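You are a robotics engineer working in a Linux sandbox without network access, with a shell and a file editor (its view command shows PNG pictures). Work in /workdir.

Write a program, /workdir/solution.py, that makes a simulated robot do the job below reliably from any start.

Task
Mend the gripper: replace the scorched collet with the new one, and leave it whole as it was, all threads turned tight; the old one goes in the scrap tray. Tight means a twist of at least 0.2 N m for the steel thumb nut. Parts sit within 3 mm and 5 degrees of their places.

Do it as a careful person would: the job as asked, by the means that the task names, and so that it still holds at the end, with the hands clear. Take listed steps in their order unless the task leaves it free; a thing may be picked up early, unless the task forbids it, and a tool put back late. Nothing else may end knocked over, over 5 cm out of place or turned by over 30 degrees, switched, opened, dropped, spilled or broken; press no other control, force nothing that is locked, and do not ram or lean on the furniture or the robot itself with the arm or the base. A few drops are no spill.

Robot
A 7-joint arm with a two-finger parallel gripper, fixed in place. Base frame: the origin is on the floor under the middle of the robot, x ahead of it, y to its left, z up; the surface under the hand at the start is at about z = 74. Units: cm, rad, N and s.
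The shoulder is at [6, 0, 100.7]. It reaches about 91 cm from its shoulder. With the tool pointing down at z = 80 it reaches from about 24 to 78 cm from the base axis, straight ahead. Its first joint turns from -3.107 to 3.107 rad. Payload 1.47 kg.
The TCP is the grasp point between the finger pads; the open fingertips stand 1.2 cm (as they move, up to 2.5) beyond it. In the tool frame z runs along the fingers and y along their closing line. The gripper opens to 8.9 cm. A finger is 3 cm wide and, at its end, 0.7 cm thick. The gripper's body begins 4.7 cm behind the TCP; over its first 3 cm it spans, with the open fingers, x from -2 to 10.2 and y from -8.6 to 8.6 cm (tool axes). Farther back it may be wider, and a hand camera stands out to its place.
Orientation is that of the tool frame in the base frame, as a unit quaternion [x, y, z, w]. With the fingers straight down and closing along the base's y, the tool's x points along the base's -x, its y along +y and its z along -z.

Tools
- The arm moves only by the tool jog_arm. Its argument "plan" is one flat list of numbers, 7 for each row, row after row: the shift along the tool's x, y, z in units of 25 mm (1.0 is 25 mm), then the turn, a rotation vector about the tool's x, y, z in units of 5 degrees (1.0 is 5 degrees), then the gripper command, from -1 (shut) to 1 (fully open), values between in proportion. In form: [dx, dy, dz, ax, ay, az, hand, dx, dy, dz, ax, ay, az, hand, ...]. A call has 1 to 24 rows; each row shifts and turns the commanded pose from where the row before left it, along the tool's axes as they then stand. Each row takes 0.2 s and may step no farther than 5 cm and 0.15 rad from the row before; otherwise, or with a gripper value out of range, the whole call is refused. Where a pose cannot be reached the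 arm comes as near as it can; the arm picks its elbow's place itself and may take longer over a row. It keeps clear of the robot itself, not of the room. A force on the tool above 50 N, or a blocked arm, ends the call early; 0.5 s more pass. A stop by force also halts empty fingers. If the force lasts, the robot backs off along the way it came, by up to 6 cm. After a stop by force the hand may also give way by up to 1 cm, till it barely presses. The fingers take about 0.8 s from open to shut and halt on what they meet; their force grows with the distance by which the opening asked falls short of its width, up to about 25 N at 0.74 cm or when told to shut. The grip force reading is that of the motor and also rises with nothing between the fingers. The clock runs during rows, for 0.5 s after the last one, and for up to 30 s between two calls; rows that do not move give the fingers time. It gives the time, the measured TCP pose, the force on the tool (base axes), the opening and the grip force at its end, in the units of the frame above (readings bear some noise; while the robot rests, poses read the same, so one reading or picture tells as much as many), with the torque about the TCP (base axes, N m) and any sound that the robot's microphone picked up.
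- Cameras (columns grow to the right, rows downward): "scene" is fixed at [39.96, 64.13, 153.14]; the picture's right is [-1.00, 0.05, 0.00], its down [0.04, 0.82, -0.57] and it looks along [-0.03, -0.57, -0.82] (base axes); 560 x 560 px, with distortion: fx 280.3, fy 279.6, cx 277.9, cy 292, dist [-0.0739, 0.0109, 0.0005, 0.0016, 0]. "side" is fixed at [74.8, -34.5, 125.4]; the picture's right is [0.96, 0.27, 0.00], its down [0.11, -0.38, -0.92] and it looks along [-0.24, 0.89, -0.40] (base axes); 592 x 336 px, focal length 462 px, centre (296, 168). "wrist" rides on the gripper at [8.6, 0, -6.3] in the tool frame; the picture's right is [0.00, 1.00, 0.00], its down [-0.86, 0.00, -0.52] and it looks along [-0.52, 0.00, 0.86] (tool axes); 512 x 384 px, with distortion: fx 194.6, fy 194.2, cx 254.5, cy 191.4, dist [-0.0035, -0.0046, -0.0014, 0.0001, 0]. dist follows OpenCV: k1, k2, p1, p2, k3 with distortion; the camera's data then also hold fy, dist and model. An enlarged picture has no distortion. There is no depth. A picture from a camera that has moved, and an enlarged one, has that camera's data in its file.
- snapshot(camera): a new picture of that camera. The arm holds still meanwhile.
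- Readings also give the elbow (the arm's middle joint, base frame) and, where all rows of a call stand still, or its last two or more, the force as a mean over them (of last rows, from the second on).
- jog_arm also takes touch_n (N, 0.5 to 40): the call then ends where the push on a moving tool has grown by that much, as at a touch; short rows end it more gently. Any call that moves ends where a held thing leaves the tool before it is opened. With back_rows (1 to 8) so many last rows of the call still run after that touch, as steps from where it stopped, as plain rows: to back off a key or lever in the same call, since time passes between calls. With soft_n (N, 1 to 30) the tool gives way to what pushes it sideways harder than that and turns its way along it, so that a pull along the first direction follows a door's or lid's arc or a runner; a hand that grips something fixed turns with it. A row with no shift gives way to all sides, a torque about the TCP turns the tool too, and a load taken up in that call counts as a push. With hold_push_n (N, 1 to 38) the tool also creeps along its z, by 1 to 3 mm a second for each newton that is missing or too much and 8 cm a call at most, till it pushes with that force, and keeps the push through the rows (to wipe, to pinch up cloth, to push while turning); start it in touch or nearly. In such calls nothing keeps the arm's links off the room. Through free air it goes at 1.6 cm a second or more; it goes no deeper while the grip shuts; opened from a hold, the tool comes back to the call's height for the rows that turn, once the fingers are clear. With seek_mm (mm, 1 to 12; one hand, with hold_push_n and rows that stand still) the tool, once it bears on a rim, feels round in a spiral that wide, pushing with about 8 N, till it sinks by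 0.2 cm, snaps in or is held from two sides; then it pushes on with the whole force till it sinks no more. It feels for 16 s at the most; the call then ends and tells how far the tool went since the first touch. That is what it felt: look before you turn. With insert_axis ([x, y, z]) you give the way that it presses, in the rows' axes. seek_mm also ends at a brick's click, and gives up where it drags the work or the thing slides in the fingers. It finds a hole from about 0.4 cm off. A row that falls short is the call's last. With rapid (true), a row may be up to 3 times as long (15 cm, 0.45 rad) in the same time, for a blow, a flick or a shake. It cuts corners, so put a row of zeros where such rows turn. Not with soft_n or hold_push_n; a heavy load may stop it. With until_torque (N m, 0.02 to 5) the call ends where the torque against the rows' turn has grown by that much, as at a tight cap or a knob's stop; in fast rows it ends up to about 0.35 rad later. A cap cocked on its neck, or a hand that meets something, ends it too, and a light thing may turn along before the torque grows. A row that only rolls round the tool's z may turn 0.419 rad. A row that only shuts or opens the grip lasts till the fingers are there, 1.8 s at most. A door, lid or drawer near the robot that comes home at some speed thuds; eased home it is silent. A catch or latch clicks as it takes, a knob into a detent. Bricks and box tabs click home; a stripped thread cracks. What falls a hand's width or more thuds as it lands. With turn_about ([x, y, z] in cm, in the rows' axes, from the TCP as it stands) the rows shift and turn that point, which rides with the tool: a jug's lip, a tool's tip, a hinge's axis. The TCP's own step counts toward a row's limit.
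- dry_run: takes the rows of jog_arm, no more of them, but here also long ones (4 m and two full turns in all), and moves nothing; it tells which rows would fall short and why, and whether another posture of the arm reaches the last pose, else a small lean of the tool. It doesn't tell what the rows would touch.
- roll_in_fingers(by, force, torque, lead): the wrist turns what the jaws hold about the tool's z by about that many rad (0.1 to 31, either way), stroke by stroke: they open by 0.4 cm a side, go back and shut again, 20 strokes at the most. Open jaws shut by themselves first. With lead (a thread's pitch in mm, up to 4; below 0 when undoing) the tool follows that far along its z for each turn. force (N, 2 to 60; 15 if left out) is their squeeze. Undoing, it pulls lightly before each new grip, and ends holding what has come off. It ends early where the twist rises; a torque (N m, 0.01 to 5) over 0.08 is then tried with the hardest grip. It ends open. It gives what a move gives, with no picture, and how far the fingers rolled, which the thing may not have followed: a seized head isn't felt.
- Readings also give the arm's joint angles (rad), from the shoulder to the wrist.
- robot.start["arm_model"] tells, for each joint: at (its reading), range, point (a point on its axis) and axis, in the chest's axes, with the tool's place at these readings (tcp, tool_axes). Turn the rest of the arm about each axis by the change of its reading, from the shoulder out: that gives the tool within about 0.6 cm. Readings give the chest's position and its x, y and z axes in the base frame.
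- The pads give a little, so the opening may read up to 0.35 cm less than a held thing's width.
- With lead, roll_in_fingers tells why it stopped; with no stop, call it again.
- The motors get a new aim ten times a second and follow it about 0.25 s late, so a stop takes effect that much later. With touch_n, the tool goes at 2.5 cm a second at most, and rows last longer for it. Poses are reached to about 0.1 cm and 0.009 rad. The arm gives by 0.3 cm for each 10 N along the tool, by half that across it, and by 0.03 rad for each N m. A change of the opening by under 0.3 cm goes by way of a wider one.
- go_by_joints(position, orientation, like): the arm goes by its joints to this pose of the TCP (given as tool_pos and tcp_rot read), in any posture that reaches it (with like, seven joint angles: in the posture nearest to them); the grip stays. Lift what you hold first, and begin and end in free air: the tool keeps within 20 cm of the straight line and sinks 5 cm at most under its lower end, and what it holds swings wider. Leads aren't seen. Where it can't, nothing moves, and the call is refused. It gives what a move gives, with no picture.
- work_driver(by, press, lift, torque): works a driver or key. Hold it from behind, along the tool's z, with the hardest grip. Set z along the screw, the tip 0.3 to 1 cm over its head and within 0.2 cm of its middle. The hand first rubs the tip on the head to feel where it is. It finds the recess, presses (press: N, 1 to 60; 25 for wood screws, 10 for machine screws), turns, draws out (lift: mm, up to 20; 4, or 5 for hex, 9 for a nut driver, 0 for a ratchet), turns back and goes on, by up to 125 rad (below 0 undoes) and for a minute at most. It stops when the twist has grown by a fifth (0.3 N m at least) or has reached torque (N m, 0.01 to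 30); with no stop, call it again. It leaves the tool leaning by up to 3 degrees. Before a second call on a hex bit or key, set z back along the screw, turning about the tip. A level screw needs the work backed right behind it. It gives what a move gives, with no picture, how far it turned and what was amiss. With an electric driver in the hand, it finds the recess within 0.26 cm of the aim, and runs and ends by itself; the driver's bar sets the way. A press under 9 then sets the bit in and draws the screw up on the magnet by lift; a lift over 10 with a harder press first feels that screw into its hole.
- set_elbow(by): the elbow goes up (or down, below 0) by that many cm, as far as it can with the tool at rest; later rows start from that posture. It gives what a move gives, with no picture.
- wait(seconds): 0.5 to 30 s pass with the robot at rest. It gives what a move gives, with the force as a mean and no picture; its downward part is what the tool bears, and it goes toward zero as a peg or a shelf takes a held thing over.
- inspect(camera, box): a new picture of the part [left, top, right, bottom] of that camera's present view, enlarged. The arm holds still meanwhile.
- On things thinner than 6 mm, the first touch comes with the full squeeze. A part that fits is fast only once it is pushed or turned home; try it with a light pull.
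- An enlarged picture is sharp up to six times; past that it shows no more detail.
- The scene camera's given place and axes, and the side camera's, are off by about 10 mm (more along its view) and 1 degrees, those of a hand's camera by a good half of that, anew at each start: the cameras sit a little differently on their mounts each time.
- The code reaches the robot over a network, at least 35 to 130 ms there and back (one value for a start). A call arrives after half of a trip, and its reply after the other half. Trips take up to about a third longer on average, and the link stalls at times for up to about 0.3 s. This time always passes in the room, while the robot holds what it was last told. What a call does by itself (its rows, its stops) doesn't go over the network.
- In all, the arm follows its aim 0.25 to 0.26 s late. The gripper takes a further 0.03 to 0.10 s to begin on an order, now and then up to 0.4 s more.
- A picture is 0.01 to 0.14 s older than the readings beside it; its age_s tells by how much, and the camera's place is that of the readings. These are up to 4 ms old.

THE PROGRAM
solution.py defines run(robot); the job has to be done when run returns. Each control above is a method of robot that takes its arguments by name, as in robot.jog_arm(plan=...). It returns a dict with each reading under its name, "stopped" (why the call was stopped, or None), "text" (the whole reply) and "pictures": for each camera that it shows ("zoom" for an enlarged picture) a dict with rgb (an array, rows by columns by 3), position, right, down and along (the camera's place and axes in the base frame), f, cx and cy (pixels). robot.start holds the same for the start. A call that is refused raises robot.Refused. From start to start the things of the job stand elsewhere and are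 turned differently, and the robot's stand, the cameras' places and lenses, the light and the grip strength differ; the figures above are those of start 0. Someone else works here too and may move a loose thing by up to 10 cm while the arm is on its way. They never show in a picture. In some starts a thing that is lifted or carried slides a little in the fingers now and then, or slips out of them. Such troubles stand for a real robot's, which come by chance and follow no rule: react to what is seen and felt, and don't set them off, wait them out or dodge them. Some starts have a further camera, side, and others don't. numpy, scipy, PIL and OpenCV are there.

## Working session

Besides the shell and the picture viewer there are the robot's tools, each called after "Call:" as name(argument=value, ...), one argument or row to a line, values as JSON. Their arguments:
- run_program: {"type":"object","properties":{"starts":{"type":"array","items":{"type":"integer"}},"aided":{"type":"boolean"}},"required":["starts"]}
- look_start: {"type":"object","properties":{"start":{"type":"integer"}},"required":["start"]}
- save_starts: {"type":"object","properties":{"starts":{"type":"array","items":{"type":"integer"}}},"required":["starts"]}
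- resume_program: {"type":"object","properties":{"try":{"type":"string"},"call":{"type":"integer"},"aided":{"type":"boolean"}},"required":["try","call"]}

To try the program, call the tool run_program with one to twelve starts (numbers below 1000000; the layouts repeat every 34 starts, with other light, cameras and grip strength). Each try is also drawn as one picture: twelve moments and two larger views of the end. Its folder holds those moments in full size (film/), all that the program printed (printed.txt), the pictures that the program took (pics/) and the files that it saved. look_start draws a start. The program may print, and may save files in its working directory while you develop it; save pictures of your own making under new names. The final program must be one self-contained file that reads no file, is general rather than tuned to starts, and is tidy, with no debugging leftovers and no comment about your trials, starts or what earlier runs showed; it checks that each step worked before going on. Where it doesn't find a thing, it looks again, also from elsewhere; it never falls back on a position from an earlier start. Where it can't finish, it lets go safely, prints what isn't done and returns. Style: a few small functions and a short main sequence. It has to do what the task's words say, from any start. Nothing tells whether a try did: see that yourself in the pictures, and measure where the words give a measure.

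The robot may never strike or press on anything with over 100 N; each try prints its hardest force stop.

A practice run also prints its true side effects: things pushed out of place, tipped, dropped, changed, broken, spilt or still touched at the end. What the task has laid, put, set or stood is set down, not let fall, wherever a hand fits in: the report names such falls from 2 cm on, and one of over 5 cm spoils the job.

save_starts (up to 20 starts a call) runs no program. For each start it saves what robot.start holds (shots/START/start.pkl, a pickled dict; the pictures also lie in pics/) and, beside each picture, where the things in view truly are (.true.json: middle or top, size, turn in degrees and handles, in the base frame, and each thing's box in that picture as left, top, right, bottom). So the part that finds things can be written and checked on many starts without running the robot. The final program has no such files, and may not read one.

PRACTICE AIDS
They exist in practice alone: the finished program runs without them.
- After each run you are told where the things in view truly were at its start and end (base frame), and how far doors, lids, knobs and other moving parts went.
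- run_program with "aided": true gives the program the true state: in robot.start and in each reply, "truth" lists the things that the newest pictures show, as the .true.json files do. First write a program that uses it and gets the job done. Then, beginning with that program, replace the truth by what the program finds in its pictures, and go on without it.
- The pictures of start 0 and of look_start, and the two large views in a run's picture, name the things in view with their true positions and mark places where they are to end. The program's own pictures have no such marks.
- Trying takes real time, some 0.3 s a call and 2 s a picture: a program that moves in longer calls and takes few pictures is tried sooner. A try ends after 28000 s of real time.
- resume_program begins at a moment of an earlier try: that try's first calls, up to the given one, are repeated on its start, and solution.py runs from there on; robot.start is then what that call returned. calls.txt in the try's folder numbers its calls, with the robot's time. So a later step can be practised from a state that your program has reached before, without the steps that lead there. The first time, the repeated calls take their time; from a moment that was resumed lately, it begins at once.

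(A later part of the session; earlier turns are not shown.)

```bash
cd /workdir && cat mk.sh && wc -l src/* && cat src/a_geo.py src/b_see.py
```

```text
#!/bin/sh
cd /workdir; cat src/a_geo.py src/b_see.py src/c_arm.py src/d_site.py src/e_job.py > w/clean.py
if [ "$1" = clean ]; then cp w/clean.py solution.py; else cat w/clean.py w/dev.py $1 > solution.py; fi
python3 -c "exec(open('/workdir/solution.py').read())"; wc -l w/clean.py
  168 src/a_geo.py
  171 src/b_see.py
  178 src/c_arm.py
   99 src/d_site.py
  456 src/e_job.py
 1072 total
"""Replaces the scorched collet of a cell gripper. Lengths are in cm, angles in rad.

Poses are 4x4 matrices in the base frame. A part's frame lies in the middle of its top face, z up, x along it.
"""
from contextlib import suppress
from dataclasses import dataclass, replace
from functools import cache
from itertools import product
from operator import itemgetter

import cv2
import numpy as np
from numpy.linalg import inv, norm
from scipy.spatial.transform import Rotation


class Trouble(Exception):
    """A step can't be done."""


class Missed(Trouble):
    """A part isn't in the fingers as it should be, and has to be taken anew."""


# ---------------------------------------------------------------- geometry

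def pose(x=0., y=0., z=0., yaw=0., pitch=0., roll=0.):
    result = np.eye(4)
    result[:3, :3] = Rotation.from_euler('ZYX', [yaw, pitch, roll]).as_matrix()
    result[:3, 3] = x, y, z
    return result


def apply(frame, points):
    return points @ frame[:3, :3].T + frame[:3, 3]


def raised(frame, by):
    return pose(z=by) @ frame


def at_height(frame, z):
    return raised(frame, z - frame[2, 3])


def turned_to(frame, yaw):
    """A level frame at the same point."""
    return pose(*frame[:3, 3], yaw)


def heading(frame):
    return np.arctan2(frame[1, 0], frame[0, 0])


def apart(a, b):
    """The distance between two poses, seen from above."""
    return norm(a[:2, 3] - b[:2, 3])


def wrap(angle):
    return (angle + np.pi) % (2 * np.pi) - np.pi


def beside(points, top, size):
    """How far points are beside a box, seen from above."""
    return (abs(apply(inv(top), points)[..., :2]) - np.array(size[:2]) / 2).max(-1)


def gap(points, top, size):
    """How far points are beside or above a box."""
    return np.maximum(beside(points, top, size), points[:, 2] - top[2, 3])


def ring(radius, x=0., z=0., hole=False):
    """A round rim, as rows of (point, outward normal)."""
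    angles = np.linspace(0, 2 * np.pi, 36, endpoint=False)
    out = np.c_[np.cos(angles), np.sin(angles), 0 * angles]
    return np.stack([out * radius + [x, 0, z], -out if hole else out], 1)


def oblong(length, width, x=0., step=0.4):
    """A rectangular rim, as rows of (point, outward normal)."""
    rows = []
    for side in (-1, 1):
        rows += [[(x + s, side * width / 2, 0), (0, side, 0)] for s in np.arange((step - length) / 2, length / 2, step)]
        rows += [[(x + side * length / 2, s, 0), (side, 0, 0)] for s in np.arange((step - width) / 2, width / 2, step)]
    return np.array(rows)


def barrel(length, width, x=0.):
    """The edges of a cylinder on its side, as they are seen from above."""
    rims = oblong(length, width, x, 0.15)
    rims[:, 0, 2] = np.sqrt(np.maximum(width ** 2 / 4 - rims[:, 0, 1] ** 2, 0))
    return rims


# ---------------------------------------------------------------- the things of the job

@dataclass(eq=False)
class Kind:
    """A sort of part, standing or lying in one way. A part on its side has its frame on its axis, x toward its top."""
    name: str
    size: tuple              # length, width, height of the frame over the ground
    rims: np.ndarray         # edges of the top face
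    face: np.ndarray         # points that show its colour
    colour: str
    grip: float = 0.15       # height of the fingertips over the ground when it is gripped
    wall: float = 0.         # depth of the side walls that can't be told from the top face
    righted: 'Kind' = None   # if it has fallen over: what a quarter turn makes of it
    par: float = 1.          # how well it must match to be believed, against other parts

    @property
    def round(self):
        return self.size[0] == self.size[1]

    @property
    def small(self):
        return self.size[0] < 5

    @property
    def shape(self):
        return replace(self, colour='any')


@dataclass(eq=False)
class Part:
    kind: Kind
    place: np.ndarray           # where it was last seen or put
    home: np.ndarray = None     # its place in the gripper that is mended
    spot: np.ndarray = None     # where it may wait on the bench


BENCH = 74.
PINS, STUDS = (-5.4, -1.8, 1.8, 5.4), (-8.8, 8.8)                  # along the gripper
KEEPER_TOP, PIN_TOP, COLLET_TOP, STUD_TOP = 7., 7.3, 9.8, 11.1     # over the bench
LEAD, THREAD = 0.1, 0.6                                            # a nut's travel in one turn, and in all
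TRAY_FLOOR = 0.4
TIGHT = 0.25                                                       # N m; 0.2 is asked for
FIXTURE_BOXES = [(pose(z=1), (23, 10.4)), (pose(z=5.8), (20.5, 4.8)), (pose(z=COLLET_TOP), (13.4, 2.6)),
                 *((pose(x, 0, STUD_TOP), (0.6, 0.6)) for x in STUDS)]
TRAY_BOXES = [(pose(z=TRAY_FLOOR - 3), (13, 10)), *((pose(6.3 * side), (0.4, 10)) for side in (-1, 1)),
              *((pose(0, 4.8 * side), (13, 0.4)) for side in (-1, 1))]
PLATE_RIMS = np.vstack([oblong(20.5, 4.8)] + [ring(1.5, x, hole=True) for x in PINS])
COLLET_RIMS = np.vstack([ring(1.19), ring(0.93, hole=True)])
NUT_RIMS = np.vstack([ring(1.32), ring(0.34, hole=True)])

NUT = Kind('thumb nut', (2.7, 2.7, 1.45), NUT_RIMS, ring(0.85), 'light', 0.25)
SPACER = Kind('spacer', (1.6, 1.6, 2.), np.vstack([ring(0.76), ring(0.435, hole=True)]), ring(0.6), 'light', 0.3)
STRIPPER = Kind('stripper plate', (20.5, 4.8, 0.8), PLATE_RIMS, oblong(16, 3.9), 'dark', 0.1, 0.8, par=1.1)
KEEPER = Kind('keeper plate', (20.5, 4.8, 0.8), PLATE_RIMS, oblong(16, 3.9), 'light', 0.1, 0.8, par=1.1)
NEW_COLLET = Kind('new collet', (2.6, 2.6, 4.), COLLET_RIMS, ring(1.06), 'yellow', 1.3)
OLD_COLLET = Kind('scorched collet', (2.6, 2.6, 4.), COLLET_RIMS, ring(1.06), 'brown', 1.3)
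TRAY = Kind('scrap tray', (13., 10., 3.), oblong(13, 10), oblong(10, 7), 'red')
COLLET_ROW = Kind('row of collets', (20.5, 4.8, COLLET_TOP),
                  np.vstack([ring(r, x) for x in PINS for r in (1.19, 0.93)]),
                  np.vstack([ring(1.06, x) for x in PINS]), 'yellow')

KNURL = np.array([[(x, 1.35 * np.sin(angle), 1.35 * np.cos(angle)), (0, 1, 0)]
                  for x, angle in product((0, 0.25, 0.5), np.linspace(-0.8, 0.8, 12))])
LYING_COLLET_RIMS = np.vstack([barrel(4, 2.6), barrel(0.4, 3.3, -1.8)]) @ pose(pitch=-0.1)[:3, :3]
NUT_ON_EDGE = Kind(NUT.name, (1.45, 2.7, 1.35), np.vstack([barrel(1, 2.7, 0.225), barrel(0.45, 1.45, -0.5), KNURL]),
                   ring(2.3, z=-1.35), 'bench', righted=NUT, par=0.62)
FALLEN = [NUT_ON_EDGE,
          Kind(NUT.name, NUT.size, np.vstack([ring(1.32, z=-0.45), ring(0.72)]), ring(0.55), 'light', 0.1,
               righted=NUT_ON_EDGE),
          Kind(SPACER.name, (2., 1.6, 0.8), barrel(2, 1.6), oblong(1.4, 1), 'light', righted=SPACER),
          *(Kind(kind.name, (4., 2.6, 1.45), LYING_COLLET_RIMS, oblong(3, 1.6), kind.colour, righted=kind, par=0.9)
            for kind in (NEW_COLLET, OLD_COLLET))]

# ---------------------------------------------------------------- seeing

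class View:
    """A picture of the hand camera, with the pose of the tool and that of the camera on the tool."""

    def __init__(self, picture, tool, mount):
        self.image = cv2.GaussianBlur(picture['rgb'].astype(np.float32), (0, 0), 0.8)
        self.focus, self.centre = picture['f'], np.array([picture['cx'], picture['cy']])
        self.tool, self.mount = tool, mount
        shades = np.log(self.image[::8, ::8].reshape(-1, 3) + 8)
        green = shades[:, 1] - shades[:, 0]
        self.bench = np.median(shades[green >= np.percentile(green, 60)], axis=0)

    @property
    def camera(self):
        return self.tool @ self.mount

    def pixels(self, points):
        """Projects points that are given in the camera's frame."""
        return self.focus * points[..., :2] / np.maximum(points[..., 2:], 0.1) + self.centre

    def sample(self, pixels):
        pixels = pixels.astype(np.float32)
        return cv2.remap(self.image, pixels[..., 0], pixels[..., 1], cv2.INTER_CUBIC, borderMode=cv2.BORDER_REPLICATE)

    def shades(self, pixels):
        """Log colours against the bench's."""
        return np.log(np.maximum(self.sample(pixels), 0) + 8) - self.bench

    def shows(self, pixels):
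        return ((pixels > 2) & (pixels < np.array(self.image.shape[1::-1]) - 3)).all(-1)

    def flat(self, plane, cells, step):
        """The picture laid on a plane (rows go with y), and where it covers it."""
        x, y = np.meshgrid(*[np.arange(-n, n + 1) * step for n in cells])
        pixels = self.pixels(apply(inv(self.camera) @ plane, np.dstack([x, y, 0 * x])))
        return self.shades(pixels), self.shows(pixels)

    def edges(self, frame, rims, reach):
        """The picture's edges within reach (px) of the rims of a thing whose frame the camera sees so."""
        points = apply(frame, rims[:, 0])
        at = self.pixels(points)
        along = self.pixels(points + 0.01 * np.cross(rims[:, 1], [0, 0, 1]) @ frame[:3, :3].T) - at
        across = along[:, ::-1] * [1, -1] / (norm(along, axis=1, keepdims=True) + 1e-12)
        steps = np.arange(-reach - 1, reach + 1.1, 0.5)
        profile = np.log(np.maximum(self.sample(at[:, None] + steps[:, None] * across[:, None]), 0) + 40)
        slope = norm(profile[:, 2:] - profile[:, :-2], axis=2)
        left, mid, right, steps = slope[:, :-2], slope[:, 1:-1], slope[:, 2:], steps[2:-2]
        merit = ((mid > left) & (mid >= right)) * np.sqrt(mid) * np.exp(-0.5 * (steps / reach) ** 2)
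        best = np.arange(len(at)), merit.argmax(1)
        offset = steps[best[1]] + 0.25 * (left - right)[best] / np.minimum((left - 2 * mid + right)[best], -1e-6)
        weight = np.clip(mid[best] / 0.06, 0, 1) * (merit[best] > 0) * self.shows(at)
        return at + np.clip(offset, -reach, reach)[:, None] * across, across, weight


def colours(flat, covered):
    """The colour classes of a flat picture."""
    red, green, blue = np.moveaxis(flat, 2, 0)
    red, blue, light = red - green, blue - green, (red + green + blue) / 3
    vivid = (blue < -0.3) | (red > 0.35)
    return {'bench': covered & (np.hypot(red, blue) < 0.05) & (abs(light) < 0.45),
            'yellow': (blue < -0.3) & (red < -blue) & (green > -0.8),
            'brown': (red > 0.22) & (blue < 0) & (blue > -1.3 * red) & (light < -0.15),
            'red': (red > 0.35) & (blue > -0.15),
            'any': covered, 'dark': light < -0.3, 'light': ~vivid & (light > -0.4)}


def stencil(points, values, step):
    """A filter kernel that averages the values at these points."""
    cells = np.round(points / step).astype(int)
    half = abs(cells).max(0)
    kernel = np.zeros(2 * half[::-1] + 1, np.float32)
    np.add.at(kernel, (cells[:, 1] + half[1], cells[:, 0] + half[0]), values / len(points))
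    return kernel


def match(view, kind, plane, spread, yaws=(0.,), step=0.1, count=6):
    """The places of a plane, within spread (x, y) of its middle, most like the kind's top face: (score, pose)."""
    inner = np.ceil(np.array(spread) / step).astype(int)
    margin = int(norm(kind.rims[:, 0], axis=1).max() / step) + 3
    flat, covered = view.flat(plane, inner + margin, step)
    if not covered.any():
        return []
    slope = cv2.Sobel(flat, -1, 1, 0) + 1j * cv2.Sobel(flat, -1, 0, 1)
    field = (slope ** 2).sum(2) / ((abs(slope) ** 2).sum(2) + 0.1) * covered
    tint = colours(flat, covered)[kind.colour].astype(np.float32)
    eye = (inv(plane) @ view.camera)[:3, 3]
    best, turn = np.full((2, *2 * inner[::-1] + 1), -1.)
    for yaw in yaws:
        rims, face = (apply(pose(yaw=yaw), rows) for rows in (kind.rims, kind.face))
        for rows in (rims, face):
            rows[:, 0] -= rows[:, 0, 2:] * eye / eye[2]
        normal = (rims[:, 1, 0] + 1j * rims[:, 1, 1]) ** 2
        score = sum(cv2.filter2D(part(field), -1, stencil(rims[:, 0, :2], part(normal), step))
                    for part in (np.real, np.imag))
        score *= np.minimum(cv2.filter2D(tint, -1, stencil(face[:, 0, :2], 1.6, step)), 1)
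        score = score[margin:-margin, margin:-margin] / kind.par
        best, turn = np.maximum(best, score), np.where(score > best, yaw, turn)
    found = []
    for _ in range(count):
        row, column = np.unravel_index(best.argmax(), best.shape)
        shift = (np.array([column, row]) - inner) * step
        found.append((best[row, column], plane @ pose(*shift, yaw=turn[row, column])))
        cv2.circle(best, (int(column), int(row)), int(kind.size[1] / 2 / step), -1., -1)
    return found


def fit(views, rims, frames, spread, reaches, first=None):
    """The values x, each about within its spread, with which rims seen at frames(x) lie on the views' edges.

    The edges are first sought at the frames `first`, if given. Also gives the share of the rims that were seen.
    """
    def project(values):
        return np.vstack([view.pixels(apply(frame, rims[:, 0])) for view, frame in zip(views, frames(values * spread))])

    x, unit = np.zeros(len(spread)), np.eye(len(spread))
    for reach in reaches:
        found = [view.edges(frame, rims, reach) for view, frame in zip(views, first or frames(x * spread))]
        (edge, across, weight), first = map(np.concatenate, zip(*found)), None
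        at = project(x)
        miss = ((at - edge) * across).sum(1)
        slopes = np.stack([((project(x + 1e-3 * row) - at) * across).sum(1) * 1e3 for row in unit], 1)
        trust = weight
        for _ in range(8):
            change = -np.linalg.solve(slopes.T @ (slopes * trust[:, None]) + unit, slopes.T @ (trust * miss) + x)
            left = miss + slopes @ change
            trust = weight / (1 + (4 * left / reach) ** 2)
        x += change
    return x * spread, np.mean(weight * (abs(left) < 2))


def refine(view, kind, guess, spread):
    """Fits a part's pose, which may differ from the guess by the spread (x, y, z, yaw, pitch, roll)."""
    seen = inv(view.camera) @ guess
    rims = kind.rims.copy()
    rims[((inv(seen)[:3, 3] - rims[:, 0]) * rims[:, 1]).sum(1) > 0, 0, 2] -= kind.wall
    x, share = fit([view], rims, lambda values: [seen @ pose(*values)], np.array(spread), (5, 3, 2, 2))
    return guess @ pose(*x), share


def tint(view, kind, place):
    """The share of a part's top face that has its colour."""
    pixels = view.pixels(apply(inv(view.camera) @ place, kind.face[None, :, 0]))
    return colours(view.shades(pixels), view.shows(pixels))[kind.colour].mean()


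def candidates(view, kind, plane, spread, turn=np.pi / 2):
    """Places of a level plane, within spread of its middle, that look like the kind's top face: (score, pose)."""
    turn = np.pi if kind.righted else turn
    yaws = [0.] if kind.round else np.arange(-turn, turn, min(0.13, 0.5 / kind.size[0]))
    return match(view, kind, plane, (spread, spread), yaws, 0.1 if kind.small else 0.2)


def recognise(view, kind, guess, spread=2.):
    """What is most like a part near the guess: (score, pose). The pose of an upright part is exact."""
    found = [one for one in candidates(view, kind, guess, spread, 0.1)[:2] if one[0] > 0]
    if not kind.righted:
        places = [refine(view, kind, place, [0.3, 0.3, 0.02, 0 if kind.round else 0.03, 0, 0])[0] for _, place in found]
        found = [one for place in places for one in match(view, kind, place, (0, 0), count=1)]
    return max(found, key=itemgetter(0), default=(0, guess))


def measure(view, kind, guess):
    """The pose of a part between the fingers. Its depth in the picture is trusted only if it has slid."""
    planes = [guess @ pose(z=z, pitch=pitch) for z, pitch in product(np.linspace(-.8, .8, 5), np.linspace(-.2, .2, 5))]
    best = max((match(view, kind, plane, (1.2, 0.2), step=0.05 if kind.round else 0.1, count=1)[0]
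                for plane in planes), key=itemgetter(0))[1]
    free, seen = refine(view, kind, best, [0.3, 0.1, 0.3, 0.003, 0.1, 0.003])
    near, seen_near = refine(view, kind, guess, [0.05, 0.05, 0.002, 0.003, 0.001, 0.001])
    return free if seen > max(0.5, seen_near) and norm((free - guess)[:3, 3]) > 0.25 else near
```

```bash
cd /workdir && cat src/c_arm.py src/d_site.py
```

```text
# ---------------------------------------------------------------- moving

SHOULDER = np.array([6., 0., 100.7])
DOWN = pose(roll=np.pi)
LOOK = -0.54            # the tool's pitch at which the hand camera looks straight down
SWING = 2.4             # how far the wrist may turn either way
OPEN, EMPTY = 8.87, 0.8  # the widest opening, and one at which no part can be in the fingers
SAFE_Z, HIGH_Z = BENCH + 16, BENCH + 30


def polar(tool):
    """A tool pose as (azimuth, radius, z, yaw against the azimuth, pitch, roll)."""
    x, y, _ = tool[:3, 3] - SHOULDER
    yaw, pitch, roll = Rotation.from_matrix((tool @ DOWN)[:3, :3]).as_euler('ZYX')
    return np.array([np.arctan2(y, x), np.hypot(x, y), tool[2, 3], wrap(yaw - np.arctan2(y, x)), pitch, roll])


def tool_at(azimuth, radius, z, yaw=0., pitch=0., roll=0.):
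    return pose(*SHOULDER[:2], z, azimuth) @ pose(radius, 0, 0, yaw, pitch, roll) @ DOWN


def reach_left(tool):
    """How much farther the arm could stretch at this pose."""
    wrist = apply(tool, np.array([0, 0, -24.7])) - SHOULDER
    along = wrist @ tool[:3, 2]
    return 64.9 - np.hypot(along, np.sqrt(wrist @ wrist - along ** 2) - 7.6)


def within_reach(tool):
    """A pose, drawn in if need be: an arm that is stretched right out may fold its elbow the wrong way."""
    while reach_left(tool) < 0.4:
        tool = tool_at(*polar(tool) - [0, 0.1, 0, 0, 0, 0])
    return tool


def fingertip(opening):
    """How far the fingertips stand beyond the TCP."""
    return np.sqrt(5.5 ** 2 - (opening / 2 - 0.89) ** 2) - 3


@cache
def hand_outline(opening):
    """Points on the underside of the hand: fingers, linkage, camera and wrist."""
    tip = fingertip(opening)
    fingers = [(x, side * (opening / 2 + out), tip - up)
               for x, side, (out, up) in product((-1.5, 0, 1.5), (-1, 1), ((0, 0), (0.7, 0), (2.5, 3.5)))]
    linkage = product((-2, 2), np.linspace(-8.6, 8.6, 9), [-4.7])
    camera = product(np.linspace(4, 10.2, 4), (-2, 2), (-4.7, -7.7))
    return np.array([*fingers, *linkage, *camera, *np.vstack([ring(5.5, z=z)[::3, 0] for z in (-9, -16, -23)])])


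class Arm:
    """Moves the tool, and takes the hand camera's pictures. `tool` is the measured pose, `aim` the commanded one."""

    def __init__(self, robot):
        self.robot, self.opening, self.lens = robot, OPEN, robot.start['pictures']['wrist']
        self.note(robot.start)
        camera = np.eye(4)
        camera[:3] = np.transpose([self.lens[key] for key in ('right', 'down', 'along', 'position')])
        self.mount = inv(self.tool) @ camera

    @property
    def z(self):
        return self.tool[2, 3]

    def note(self, reply, aim=None):
        self.tool = pose(*reply['tool_pos'])
        self.tool[:3, :3] = Rotation.from_quat(reply['tcp_rot']).as_matrix()
        self.aim = self.tool if aim is None or reply['stopped'] or norm(aim - self.tool) > 1.5 else aim
        self.width, self.force = reply['gripper_width'], np.array(reply['contact_force'])
        self.wound_up = abs(reply['joint angles'][2]) > 0.7 or abs(reply['joint angles'][4]) > 1.3
        if self.opening == 0 and (self.width < EMPTY or 'left the tool' in str(reply['stopped'])):
            raise Missed('the fingers are empty')

    def follow(self, path, **stops):
        """Goes through a list of poses. False if a touch or a twist ended that early."""
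        path = [within_reach(tool) for tool in path]
        for first in range(0, len(path), 24):
            poses = path[first:first + 24]
            steps = [inv(a) @ b for a, b in zip([path[first - 1] if first else self.aim] + poses, poses)]
            rows = [[*step[:3, 3] / 2.5, *Rotation.from_matrix(step[:3, :3]).as_rotvec(degrees=True) / 5,
                     2 * self.opening / OPEN - 1] for step in steps]
            reply = self.robot.jog_arm(plan=np.ravel(rows).round(5).tolist(), **stops)
            self.note(reply, poses[-1])
            if reply['stopped'] and not stops:
                raise Trouble(reply['stopped'])
            if reply['stopped']:
                return False
            if self.aim is self.tool:
                raise Missed("the arm doesn't get there")
        return True

    def path(self, goal, step):
        """Poses from here to a goal, round the robot's own column."""
        start = polar(self.aim)
        way = polar(goal) - start
        length = norm([way[0] * (start[1] + max(way[1], 0)), way[1], way[2]])
        count = int(max(length / step, norm([way[0] + way[3], way[4], way[5]]) / 0.12)) + 1
        return [tool_at(*start + way * k / count) for k in range(1, count + 1)]

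    def move(self, goal, step=3.5, rest=1, **stops):
        return self.follow(self.path(goal, step) + [goal] * rest, **stops)

    def rise(self, z, step=3.5):
        self.move(at_height(self.aim, z), step, rest=0)

    def travel(self, goal, rest=1):
        """Goes up, across and down again, over all that stands on the bench, and arrives in an easy posture."""
        above = at_height(goal, max(goal[2, 3], SAFE_Z))
        if not self.wound_up:
            if self.z < SAFE_Z - 0.5:
                self.rise(SAFE_Z)
            self.move(above, rest=rest)
        if self.wound_up:
            self.unwind(polar(goal)[0])
            self.move(above, rest=rest)
        if goal[2, 3] < SAFE_Z - 0.5 and not self.move(goal, 0.5, rest, touch_n=10):
            raise Missed('something is in the way')

    def settle(self, goal, within=0.04):
        """Goes to a pose in free air, making up by halves for what is measured to be amiss."""
        for _ in range(12):
            amiss = polar(self.tool) - polar(goal)
            there = apart(self.tool, goal) < within and abs(amiss[2]) < 2 * within and abs(amiss[3]) < within / 6
            if there or norm(self.force) > 6:
                return
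            if norm(self.aim - goal) < 1e-6:
                self.aim = tool_at(*polar(goal) + amiss / 2)
            self.move(goal)

    def feel(self, z, step=0.2):
        """Goes gently up or down to a height, giving way to rubbing. False if something stands in the way."""
        for _ in range(8):
            before = self.z
            if self.move(at_height(self.aim, z), step, touch_n=6):
                return True
            if abs(self.z - before) < 0.08:
                break
            if norm(self.force[:2]) > 2:
                self.move(pose(*self.force[:2] * 0.015) @ self.aim, rest=0)
        return False

    def spin(self, goal, rate=0.4, **stops):
        """Centres the upright tool on a goal close by, and turns it to that goal about its own axis."""
        start, end = polar(self.aim), polar(goal)
        count = int(abs(end[3] - start[3]) / rate) + 2
        return self.follow([tool_at(*end[:2], *step) for step in np.linspace(start[2:4], end[2:4], count)], **stops)

    def jaws(self, opening):
        self.opening = opening
        self.follow([self.aim] * 2)

    def unwind(self, azimuth):
        """Goes high over the bench, and there brings the elbow up and the wrist to the middle of its range."""
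        start, goal = polar(self.tool), tool_at(azimuth, 52, HIGH_Z)
        with suppress(Missed):
            self.rise(max(self.z, SAFE_Z))
            self.move(tool_at(start[0], min(start[1], 52), max(self.z, HIGH_Z), np.clip(start[3], -2.2, 2.2)))
        with suppress(self.robot.Refused):
            self.note(self.robot.go_by_joints(position=goal[:3, 3].tolist(), like=[azimuth, .5, 0, 2, 0, 1.5, 0],
                                              orientation=Rotation.from_matrix(goal[:3, :3]).as_quat().tolist()))

    def view(self, place, span):
        """A picture of all within span of a place."""
        seen = (inv(self.tool @ self.mount) @ place)[:3, 3]
        size = np.array(self.lens['rgb'].shape[1::-1])
        half = size * np.clip(self.lens['f'] * span / seen[2] / size[1], 0.1, 0.5)
        middle = np.clip(self.lens['f'] * seen[:2] / seen[2] + size / 2, half, size - half)
        reply = self.robot.inspect(camera='wrist', box=[round(edge) for edge in (*middle - half, *middle + half)])
        return View(reply['pictures']['zoom'], self.tool, self.mount)

    def look(self, place, span, z=SAFE_Z + 1):
        """Takes the camera over a place, or as near as is safe, and takes a picture."""
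        azimuth, radius = polar(place)[:2]
        self.travel(tool_at(azimuth, np.clip(radius - 8, 32, 66), z, pitch=LOOK), rest=3)
        return self.view(place, span)


# ---------------------------------------------------------------- the survey

def sight_fixture(arm, azimuth):
    """A rough frame of the top of the stack, with y away from the robot: seen from afar, then from right over it."""
    row = tool_at(azimuth, 60, BENCH + COLLET_TOP) @ DOWN
    for z, spread in ((HIGH_Z, 28), (HIGH_Z - 6, 6)):
        plane = turned_to(row, polar(row)[0])
        view = arm.look(plane, spread + 11, z)
        score, row = match(view, COLLET_ROW, plane, (spread, spread), np.arange(-np.pi, 0, 0.05), 0.2)[0]
        if score < 0.45:
            raise Missed('there is no row of collets')
    return row


def fit_stack(arm, views, top, sure, first=None):
    """Fits the frame of the stack's top together with the camera's place on the hand."""
    def frames(x):
        return [inv(view.tool @ arm.mount @ pose(*x[:6])) @ top @ pose(*x[6:]) for view in views]

    rims = np.vstack([COLLET_ROW.rims] + [NUT.rims + [[x, 0, NUT.size[2]], [0, 0, 0]] for x in STUDS])
    spread = np.array([0.4, 0.4, 0.8, 0.01, 0.01, 0.01, 1, 1, 1, 0.05])
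    change, share = fit(views, rims, frames, spread, (8, 8, 5, 3, 3, 2, 2), first)
    if share < sure:
        raise Missed("the stack doesn't look as it should")
    arm.mount = arm.mount @ pose(*change[:6])
    return top @ pose(*change[6:])


def calibrate(arm, top):
    """The exact frame of the stack's top, from pictures of many sides and then from close by the nuts."""
    views, first = [], []
    for yaw, pitch, along in ((0, LOOK, 0), (1.6, LOOK, 7), (1.6, 0, -7), (SWING, 0, 0),
                              (-1.6, LOOK, -7), (-1.6, 0, 7), (-SWING, 0, 0)):
        tool = turned_to(top @ pose(along), polar(top)[0] + yaw) @ pose(pitch=pitch) @ DOWN @ pose(-1.5, 0, -12)
        arm.move(tool, rest=4)
        views.append(arm.view(top, 12))
        row = match(views[-1], COLLET_ROW, top, (1.7, 1.7), np.arange(-0.06, 0.061, 0.015), count=1)[0][1]
        first.append(inv(views[-1].camera) @ row)
    top = fit_stack(arm, views, top, 0.75, first)
    for x, yaw in product(STUDS, (-np.pi / 2, np.pi / 2)):
        nut = top @ pose(x, 0, NUT.size[2])
        arm.travel(turned_to(raised(nut, 2.2), polar(nut)[0] + yaw) @ DOWN, rest=4)
        views.append(arm.view(nut, 5))
    return fit_stack(arm, views, top, 0.62)


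def find_fixture(arm):
    """The frame of the gripper that is to be mended, on the bench under its middle."""
    mount = arm.mount
    for azimuth in (0.3, 0.9, -0.3, -0.9, 1.4, -1.4, 0.6, 0):
        arm.mount = mount
        with suppress(Missed):
            arm.unwind(azimuth)
            return raised(calibrate(arm, sight_fixture(arm, azimuth)), -COLLET_TOP)
    raise Trouble("the gripper that is to be mended can't be found")


def find_scorched(arm, fixture):
    """The pin of the one collet that isn't yellow."""
    for along in (0, -5, 5):
        view = arm.look(fixture @ pose(along, 0, COLLET_TOP), 9 + abs(along), HIGH_Z - 8)
        pins = [pin for pin in PINS if tint(view, NEW_COLLET, fixture @ pose(pin, 0, COLLET_TOP)) < 0.5]
        if len(pins) == 1:
            return pins[0]
    raise Trouble("the scorched collet can't be told from the others")


class Bench:
    """A map of the free bench round the fixture."""
    STEP, CELLS = 0.5, np.array([90, 70])

    def __init__(self, views, fixture):
        self.fixture = fixture
        free = np.any([colours(*view.flat(fixture, self.CELLS, self.STEP))['bench'] for view in views], 0)
        self.free = cv2.medianBlur(free.astype(np.uint8), 3)
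        disc = cv2.getStructuringElement(cv2.MORPH_ELLIPSE, (31, 31))
        self.bulky = cv2.morphologyEx(1 - self.free, cv2.MORPH_OPEN, disc)
        self.x, self.y = np.meshgrid(*[np.arange(-n, n + 1) * self.STEP for n in self.CELLS])
        radius = norm(apply(fixture, np.dstack([self.x, self.y, 0 * self.x]))[..., :2] - SHOULDER[:2], axis=2)
        self.handy = (radius > 36) & (radius < 62) & (abs(self.x) < 36)
        self.free[(abs(self.x) < 15) & (self.y > -11)] = 0

    def reserve(self, kind):
        """The roomiest place that is left for a part."""
        room = cv2.distanceTransform(self.free, cv2.DIST_L2, 5) * self.STEP
        room = cv2.erode(room, np.ones((1, int((kind.size[0] - kind.size[1]) / self.STEP) + 1))) * self.handy
        if room.max() < kind.size[1] / 2 + 2:
            raise Trouble(f'there is no room on the bench for the {kind.name}')
        x, y = self.x.flat[room.argmax()], self.y.flat[room.argmax()]
        self.free[(abs(self.x - x) < kind.size[0] / 2) & (abs(self.y - y) < kind.size[1] / 2)] = 0
        return self.fixture @ pose(x, y, kind.size[2])

    def crowding(self, points):
        """The share of the points that lie over something bulky."""
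        cells = apply(inv(self.fixture), points)[:, :2] / self.STEP + self.CELLS
        column, row = np.clip(cells, 0, 2 * self.CELLS).astype(int).T
        return self.bulky[row, column].mean()
```

```bash
cd /workdir && cat src/e_job.py
```

```text
# ---------------------------------------------------------------- the job

RIGHTING = 0.45     # the tool's pitch on a fallen part, from which it can turn by a quarter without meeting the bench


def grasp_pose(kind, place, pitch=0.):
    """The tool's pose on a part. A hand that leans back grips with the low corner of its fingers."""
    corner = np.clip(3 * pitch, -1.2, 0)
    shift = 0 if pitch < RIGHTING else -0.3 if kind.round else kind.size[2] - 0.8
    tips = kind.grip + (1.5 + corner) * abs(np.sin(pitch)) - kind.size[2]
    return place @ pose(shift, 0, tips, pitch=pitch) @ DOWN @ pose(-corner, 0, -fingertip(kind.size[1]))


def opening_for(kind):
    return norm(kind.size[:2]) + 1.2 if kind.righted else kind.size[1] + 1.4


def attitudes(kind):
    """The ways in which a part may stand or lie. A nut on its head comes first, as it looks like an upright one too."""
    while kind.righted:
        kind = kind.righted
    fallen = [other for other in FALLEN if other.name == kind.name]
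    return [other for other in fallen if other.round] + [kind] + [other for other in fallen if not other.round]


def all_round(place):
    """A place, turned in all the ways that the wrist can follow."""
    return [turned_to(place, polar(place)[0] + yaw) for yaw in np.arange(-2.6, 2.7, 0.2)]


class Job:
    def __init__(self, robot):
        self.arm = Arm(robot)
        self.held = self.grip = None      # the part in the hand, and its pose in the tool's frame
        self.tried = []                   # grasps that have failed since the last good one

    # ------------------------------------------------------------ what stands where

    def part(self, kind, x, top):
        """A part of the stack. Its frames are turned as the hand will be that takes it."""
        home, spot = self.fixture @ pose(x, 0, top), self.bench.reserve(kind)
        if polar(spot)[3] < -np.pi / 2:
            home, spot = home @ pose(yaw=np.pi), spot @ pose(yaw=np.pi)
        if kind is NUT:
            home = turned_to(home, polar(home)[0] - SWING)
        return Part(kind, home, home, spot)

    def boxes(self, but):
        """The fixture and all loose things but one, as (top, size)."""
        boxes = [(part.place, part.kind.size) for part in self.parts if part is not but]
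        if but is not self.tray:
            boxes += [(self.tray.place @ top, size) for top, size in TRAY_BOXES]
        return boxes + [(self.fixture @ top, size) for top, size in FIXTURE_BOXES]

    def ground(self, points, but, margin=0.):
        """The height of what is known to lie under points."""
        return np.max([np.where(beside(points, top, size) < margin, top[2, 3], self.fixture[2, 3])
                       for top, size in self.boxes(but)], 0)

    def rests(self, part, kind, place):
        """Whether a part at this place would neither float nor stand inside another thing."""
        return abs(self.ground(place[:3, 3], part) + kind.size[2] - place[2, 3]) < 0.15

    def in_tray(self, part):
        return beside(part.place[:3, 3], self.tray.place, TRAY.size) < -1

    def room(self, tool, part):
        """How good a tool pose at a part is: within reach, with the hand clear, and not one that has just failed."""
        points = apply(tool, hand_outline(opening_for(part.kind)))
        yaw, pitch = polar(tool)[3:5]
        return (2 * min(1.5, reach_left(tool), reach_left(at_height(tool, SAFE_Z)))
                + min(1.2, *(gap(points, *box).min() for box in self.boxes(part))) - 2 * self.bench.crowding(points)
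                - 0.1 * max(0, 30 - norm(points[-1, :2] - SHOULDER[:2])) - 0.1 * apart(tool, part.place)
                + (0.9 if pitch > 0.4 else 0.3 * (pitch - (pitch < -0.01)))
                - np.interp(abs(yaw), [0, SWING, 2.8, 2.9], [0, 0.05, 0.4, 9])
                - sum(1.5 * np.exp(-2 * norm(tool - other) ** 2) for other in self.tried))

    def roomiest(self, places):
        """The best of several places for the held part. A fallen one needs room to be set right, too."""
        part, kind = self.held, self.held.kind
        return max(places, key=lambda place: self.room(place @ inv(self.grip), part)
                   + (self.room(grasp_pose(kind, place, RIGHTING), part) if kind.righted else 0))

    # ------------------------------------------------------------ finding

    def sightings(self, part, view, middle, levels=(), spread=16):
        """Places in a picture that look like the part, on the bench or on other levels; the likeliest first."""
        found = [(score, kind, place) for kind, z in product(attitudes(part.kind), {self.fixture[2, 3], *levels})
                 for score, place in candidates(view, kind, at_height(middle, z + kind.size[2]), spread)
                 if score > 0.45 and self.rests(part, kind, place)]
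        return [place for _, _, place in sorted(found, key=itemgetter(0), reverse=True)]

    def guesses(self, part):
        """Where a loose thing may be: where it was last, then ever farther off, on the bench or on what lies there."""
        yield part.place
        shelves = [top for top, size in self.boxes(part) if min(size[:2]) > 4 and part.kind.small]
        spots = [self.fixture @ pose(x, y) for x, y in product((-36, -18, 0, 18, 36), (-22, -6, 10))]
        given = []
        for spot in [part.place] + sorted(spots, key=lambda spot: apart(spot, part.place)):
            view = self.arm.look(spot, 16 + part.kind.size[0] / 2, HIGH_Z)
            levels = [top[2, 3] for top in shelves if apart(top, spot) < 22]
            for place in self.sightings(part, view, spot, levels)[:6]:
                if all(apart(place, other) > 1 for other in given):
                    given.append(place)
                    yield place

    def look_closely(self, part, guess):
        """The ways in which a part seems to rest near a place: (score, kind, place)."""
        ground = at_height(guess, self.ground(guess[:3, 3], part))
        view = self.arm.look(raised(ground, part.kind.size[2]), 5 + part.kind.size[0] / 2)
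        for kind in attitudes(part.kind):
            score, place = recognise(view, kind, raised(ground, kind.size[2]))
            if self.rests(part, kind, place):
                yield score, kind, place

    def find(self, part):
        """Looks till the part is plainly seen. If it leans or is half hidden, the best likeness has to do."""
        best = (0,)
        for seen in (seen for guess in self.guesses(part) for seen in self.look_closely(part, guess)):
            best = max(best, seen, key=itemgetter(0))
            if best[0] > 0.7:
                break
        if best[0] < 0.5:
            raise Trouble(f"the {part.kind.name} can't be found")
        _, part.kind, place = best
        turned = not part.kind.righted and np.cos(heading(place) - heading(part.place)) < 0
        part.place = place @ pose(yaw=np.pi * turned)

    def still_there(self, part):
        """Looks once more from where the hand is, past the fingers."""
        view = self.arm.view(part.place, part.kind.size[0] / 2 + 1.5)
        score, place = recognise(view, part.kind.shape, part.place, 0.5)
        part.place = place if score > 0.4 else part.place
        return score > 0.4

    def at_home(self, part, sure=0.55):
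        return recognise(self.arm.look(part.home, 5 + part.kind.size[0] / 2), part.kind, part.home, 0.2)[0] > sure

    # ------------------------------------------------------------ taking

    def grasps(self, part):
        """The tool poses in which a part may be gripped. Those that lean forward are for setting it right."""
        kind, place = part.kind, part.place
        if place is part.home:
            return [grasp_pose(kind, place)]
        if not kind.small:
            return [grasp_pose(kind, place @ pose(x)) for x in (0, -2, 2)]
        ways = list(product(all_round(place), np.arange(0, -1, -0.15)))
        if kind.righted:
            ends = [place, place @ pose(yaw=np.pi)] if kind.righted is SPACER else [place]
            ways += product(all_round(place) if kind.round else ends, [RIGHTING])
        return [grasp_pose(kind, *way) for way in ways]

    def take(self, part):
        """Grips a part, undoes it if need be, and lifts it clear. Gives the pitch of the hand."""
        arm, kind, loose = self.arm, part.kind, part.place is not part.home
        grasp = max(self.grasps(part), key=lambda tool: self.room(tool, part))
        self.tried.append(grasp)
        pitch = polar(grasp)[4]
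        askew = kind.righted and pitch < 0.4
        arm.jaws(opening_for(kind))
        above = raised(grasp, kind.size[2] + (2 if kind.righted else 0.6))
        arm.travel(above)
        arm.settle(above, 0.08)
        if not arm.feel(grasp[2, 3], 0.3) and arm.z > grasp[2, 3] + 0.3:
            raise Missed(f'something is in the way at the {kind.name}')
        if loose and not kind.righted and not self.still_there(part) and not kind.small:
            raise Missed(f'the {kind.name} is no longer there')
        arm.jaws(0)
        if abs(arm.width - kind.size[1]) > 0.35 and not askew:
            raise Missed(f'the {kind.name} is gripped badly')
        x, _, z = (inv(arm.tool) @ part.place)[:3, 3]
        yaw = heading(part.place) - heading(grasp) if askew else 0
        self.held, self.grip = part, pose(x, 0, z) @ DOWN @ pose(pitch=-pitch) @ pose(yaw=yaw)
        if kind is NUT and not loose:
            self.unscrew(part)
        if not arm.feel(self.clear_height(arm.tool), 0.4):
            raise Missed(f"the {kind.name} doesn't come free")
        self.tried.clear()
        return pitch

    def drag(self, plate):
        """Pulls a plate that lies too near the fixture away from it, with a corner of the fingers in a hole."""
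        hole = max((plate.place @ pose(x) for x in PINS[1:3]), key=lambda hole: (inv(self.fixture) @ hole)[0, 3])
        corner = turned_to(hole, heading(self.fixture) + np.pi / 2) @ pose(-0.7, pitch=LOOK) @ DOWN
        pull = pose(*-max(11.5 + (inv(self.fixture) @ hole)[1, 3], 3) * self.fixture[:3, 1])
        self.arm.jaws(0.1)
        self.arm.travel(raised(corner @ pose(1.5, 0, -fingertip(0)), 2))
        self.arm.feel(self.arm.z - 4.5)
        self.arm.rise(self.arm.z + 0.15)
        self.arm.move(pull @ self.arm.aim, 0.3, touch_n=12)
        plate.place = pull @ plate.place

    def carry(self, part, put):
        """Takes a part and puts it somewhere, beginning anew when it is missed or lost.

        A part that has fallen over, or that can't be taken squarely from the bench, is first stood on its spot.
        """
        for _ in range(16):
            try:
                if part.place is not part.home:
                    self.find(part)
                if part is self.old and self.in_tray(part):
                    return
                x, y, z = (inv(self.fixture) @ part.place)[:3, 3] - [0, 0, part.kind.size[2]]
                if not part.kind.small and abs(x) < 18 and -10.5 < y < 0 and z < 2:
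                    self.drag(part)
                    continue
                pitch = self.take(part)
                if pitch > 0.4:
                    self.set_right()
                elif part.kind.righted or put == self.seat and (pitch < -0.05 or z > 0.2):
                    self.park()
                else:
                    return put()
            except Missed:
                self.recover(part)
        raise Trouble(f"the {part.kind.name} couldn't be moved")

    def let_go(self):
        """Lowers what may still be between the fingers till it stands, opens them and lifts the hand."""
        arm = self.arm
        with suppress(Missed):
            if self.held:
                arm.jaws(0)
                arm.feel(BENCH, 0.3)
        self.held = None
        arm.jaws(arm.opening or min(arm.width + 1.4, OPEN))
        with suppress(Missed):
            arm.feel(max(arm.z, SAFE_Z), 0.5)

    def recover(self, part):
        """Frees the hand after a miss. A part that was missed or lost at its own place may still be there."""
        near_home = part.place is part.home and self.arm.width > EMPTY
        if self.held:
            part.place = at_height(turned_to(self.arm.tool @ self.grip, heading(part.place)), part.place[2, 3])
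            near_home = apart(part.place, part.home) < 4
        self.let_go()
        part.place = part.home if near_home and self.at_home(part, 0.33) else part.place.copy()

    # ------------------------------------------------------------ putting

    def clear_height(self, tool):
        """The least height of the tool at which the hand and what it holds pass safely over everything."""
        kind = self.held.kind
        foot = apply(self.grip, kind.rims[:, 0] - [0, 0, kind.size[2]])
        points = apply(tool, np.vstack([hand_outline(kind.size[1]), foot]))
        under = np.maximum(self.ground(points, self.held, 2), self.fixture[2, 3] + 2.8)
        return tool[2, 3] + (under + 1.8 - points[:, 2]).max()

    def haul(self, place):
        """Takes the held part over a place: low, and over the fixture only by the short way from its front."""
        arm, goal = self.arm, place @ inv(self.grip)
        gates = [pose(*-10 * self.fixture[:3, 1]) @ tool for tool in (arm.aim, goal)
                 if beside(tool[:3, 3], self.fixture, STRIPPER.size) < 0 and apart(arm.tool, goal) > 1]
        for stop in gates + [goal]:
            z = max(map(self.clear_height, [arm.tool] + arm.path(stop, 1.5)))
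            arm.rise(z, 2.5)
            arm.move(at_height(stop, z), 2.5)

    def release(self, place):
        self.held.place = place
        self.arm.jaws(opening_for(self.held.kind))
        self.held = None
        self.arm.rise(SAFE_Z, 2)

    def set_down(self, place):
        """Lowers the held part till it stands, and lets go. False if it meets something else."""
        depth = (place @ inv(self.grip))[2, 3]
        self.haul(place)
        self.arm.feel(depth + 0.8, 0.5)
        if self.arm.feel(depth - 1.5, 0.12) or self.arm.z > depth + 1.3:
            return False
        self.release(at_height(turned_to(self.arm.tool @ self.grip, heading(place)), place[2, 3]))
        return True

    def park(self):
        part = self.held
        for _ in range(3):
            spot = at_height(part.spot, self.fixture[2, 3] + part.kind.size[2])
            part.place = spot
            if self.set_down(self.roomiest(all_round(spot)) if part.kind.small else spot):
                return
            part.spot = turned_to(self.bench.reserve(part.kind), heading(part.spot))
        raise Trouble(f"the {part.kind.name} can't be set down")

    def set_right(self):
        """Parks a fallen part with a quarter turn toward upright."""
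        was, self.held.kind = self.held.kind, self.held.kind.righted
        down, up = (kind.size[2] / 2 * kind.round for kind in (was, was.righted))
        self.grip = self.grip @ pose(z=-down, pitch=np.pi / 2) @ pose(z=up)
        self.park()

    def scrap(self):
        for _ in range(4):
            floor = raised(self.tray.place, TRAY_FLOOR - TRAY.size[2] + self.held.kind.size[2])
            self.old.place = floor
            floor = self.roomiest(turned_to(floor @ pose(x, y), polar(floor)[0]) @ pose(pitch=pitch)
                                  for x, y, pitch in product(range(-3, 4), range(-2, 3), (0, -0.15, -0.3, -0.45)))
            self.haul(floor)
            if self.still_there(self.tray) and self.set_down(floor):
                return
            self.find(self.tray)
        raise Trouble("the scorched collet can't be put in the tray")

    def gauge(self):
        """Measures how the part lies between the fingers."""
        kind, guess = self.held.kind, self.arm.tool @ self.grip
        self.grip = inv(self.arm.tool) @ measure(self.arm.view(guess, kind.size[0] / 2 + 1.5), kind.shape, guess)

    def seat(self):
        """Slides the held part down its pin or studs."""
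        arm, part = self.arm, self.held
        place = part.home @ (pose(z=THREAD, yaw=2 * SWING) if part.kind is NUT else pose())
        tip = self.fixture[2, 3] + (PIN_TOP if part is self.new else STUD_TOP)
        entry = at_height(place, tip + part.kind.size[2] + 0.3)
        self.haul(place)
        for x, y in ((0, 0), (0, 0), (.15, 0), (-.15, 0), (0, .15), (0, -.15), (.3, 0), (-.3, 0)):
            self.gauge()
            arm.settle(entry @ pose(x, y) @ inv(self.grip))
            depth = (place @ inv(self.grip))[2, 3]
            arm.feel(depth - 0.4)
            if arm.z < depth + 0.3 and (part.kind is not NUT or self.run_down(part)):
                return self.release(part.home)
            arm.feel(self.clear_height(arm.tool), 0.4)
        self.park()
        raise Missed(f"the {part.kind.name} doesn't go home")

    # ------------------------------------------------------------ the nuts

    def stroke(self, nut, angle, rate=0.4, **stops):
        """Grips a nut anew and turns it along its thread, clockwise from above. Gives the angle that the hand went."""
        def place(turned):
            height = np.clip(nut.place[2, 3] - nut.home[2, 3] - turned * LEAD / (2 * np.pi), 0, THREAD)
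            return turned_to(raised(nut.home, height), polar(nut.home)[0] + angle / 2 - turned)

        self.arm.jaws(opening_for(NUT))
        self.arm.spin(grasp_pose(NUT, place(0)))
        self.arm.settle(grasp_pose(NUT, place(0)), 0.1)
        self.arm.jaws(0)
        self.arm.spin(grasp_pose(NUT, place(angle)), rate, **stops)
        turned = angle / 2 - polar(self.arm.tool)[3]
        nut.place = place(turned)
        return turned

    def comes_off(self):
        """Pulls lightly at the nut in the hand."""
        return self.arm.move(raised(self.arm.aim, 0.9), 0.15, touch_n=6)

    def unscrew(self, nut):
        for _ in range(20):
            self.stroke(nut, -2 * SWING)
            if self.comes_off():
                return
        raise Trouble("a thumb nut doesn't come off")

    def run_down(self, nut):
        """Screws a nut to just short of its seat, as one nut alone would tilt the stack. False if it doesn't catch."""
        nut.place = raised(nut.home, THREAD)
        self.stroke(nut, 2 * SWING)
        if self.comes_off():
            return False
        for _ in range(10):
            self.stroke(nut, 2 * SWING, until_torque=TIGHT)
            if nut.place[2, 3] < nut.home[2, 3] + 1.2 * LEAD:
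                return True
        raise Trouble('a thumb nut jams on its thread')

    def tighten(self, nut):
        """Gives a nut a short stroke. If it resists at once it is tight, and is turned on till the fingers slip."""
        above = raised(grasp_pose(NUT, turned_to(nut.home, polar(nut.home)[0] + SWING / 2)), 2)
        self.arm.travel(above)
        self.arm.settle(above, 0.08)
        if not self.arm.feel(above[2, 3] - 1.9, 0.3):
            raise Missed('something is in the way at a thumb nut')
        tight = self.stroke(nut, SWING, 0.11, until_torque=TIGHT) < 0.6
        if tight:
            self.stroke(nut, 1.6, 0.11)
        self.arm.jaws(opening_for(NUT))
        return tight

    # ------------------------------------------------------------ the steps

    def survey(self):
        """Finds the gripper, its scorched collet, the new one and the tray, and room for the parts."""
        arm = self.arm
        self.fixture = find_fixture(arm)
        views = [arm.look(self.fixture @ pose(x, y), 50, HIGH_Z) for x, y in ((-22, -14), (22, -14), (0, 0))]
        self.bench = Bench(views, self.fixture)
        keeper, stripper = self.part(KEEPER, 0, KEEPER_TOP), self.part(STRIPPER, 0, COLLET_TOP)
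        self.nuts = [self.part(NUT, x, COLLET_TOP + NUT.size[2]) for x in STUDS]
        spacers = [self.part(SPACER, x, KEEPER_TOP + SPACER.size[2]) for x in STUDS]
        self.stack = [keeper, *spacers, stripper, *self.nuts]
        self.new = self.part(NEW_COLLET, find_scorched(arm, self.fixture), COLLET_TOP)
        self.old = Part(OLD_COLLET, self.new.home, self.new.home, self.new.spot)
        self.tray = Part(TRAY, self.fixture)
        self.parts = [*self.stack, self.old, self.new]
        for part in (self.new, self.tray):
            seen = (place for view in views[::-1] for place in self.sightings(part, view, self.fixture, spread=36))
            part.place = next(seen, self.fixture)
            self.find(part)

    def take_apart(self):
        for part in self.stack[::-1]:
            self.carry(part, self.park)

    def change_collet(self):
        self.carry(self.old, self.scrap)
        self.carry(self.new, self.seat)

    def put_together(self):
        for part in self.stack:
            self.carry(part, self.seat)

    def tighten_nuts(self):
        """Tightens the nuts in turn, till each has been found tight three times."""
        tight = dict.fromkeys(self.nuts, 0)
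        for nut in self.nuts * 14:
            try:
                tight[nut] += self.tighten(nut)
            except Missed:
                self.let_go()
            if min(tight.values()) >= 3:
                return
        raise Trouble("the thumb nuts don't get tight")

    def check(self):
        for part in (self.new, *self.stack[-3:]):
            if not self.at_home(part):
                raise Trouble(f"the {part.kind.name} isn't in its place")
        self.find(self.old)
        if not self.in_tray(self.old):
            raise Trouble("the scorched collet isn't in the tray")

    def withdraw(self):
        """Sets down what the hand holds, and takes the hand clear."""
        with suppress(Trouble):
            if self.held and self.arm.feel(SAFE_Z):
                self.park()
        self.let_go()
        self.arm.unwind(polar(self.arm.tool)[0])


def run(robot):
    job = Job(robot)
    steps = [job.survey, job.take_apart, job.change_collet, job.put_together, job.tighten_nuts, job.check]
    try:
        while steps:
            steps[0]()
            steps.pop(0)
    except (Trouble, robot.Refused) as trouble:
        print(f'Stopped: {trouble}. Not done: {", ".join(step.__name__.replace("_", " ") for step in steps)}.')
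    with suppress(Trouble, robot.Refused):
        job.withdraw()
```

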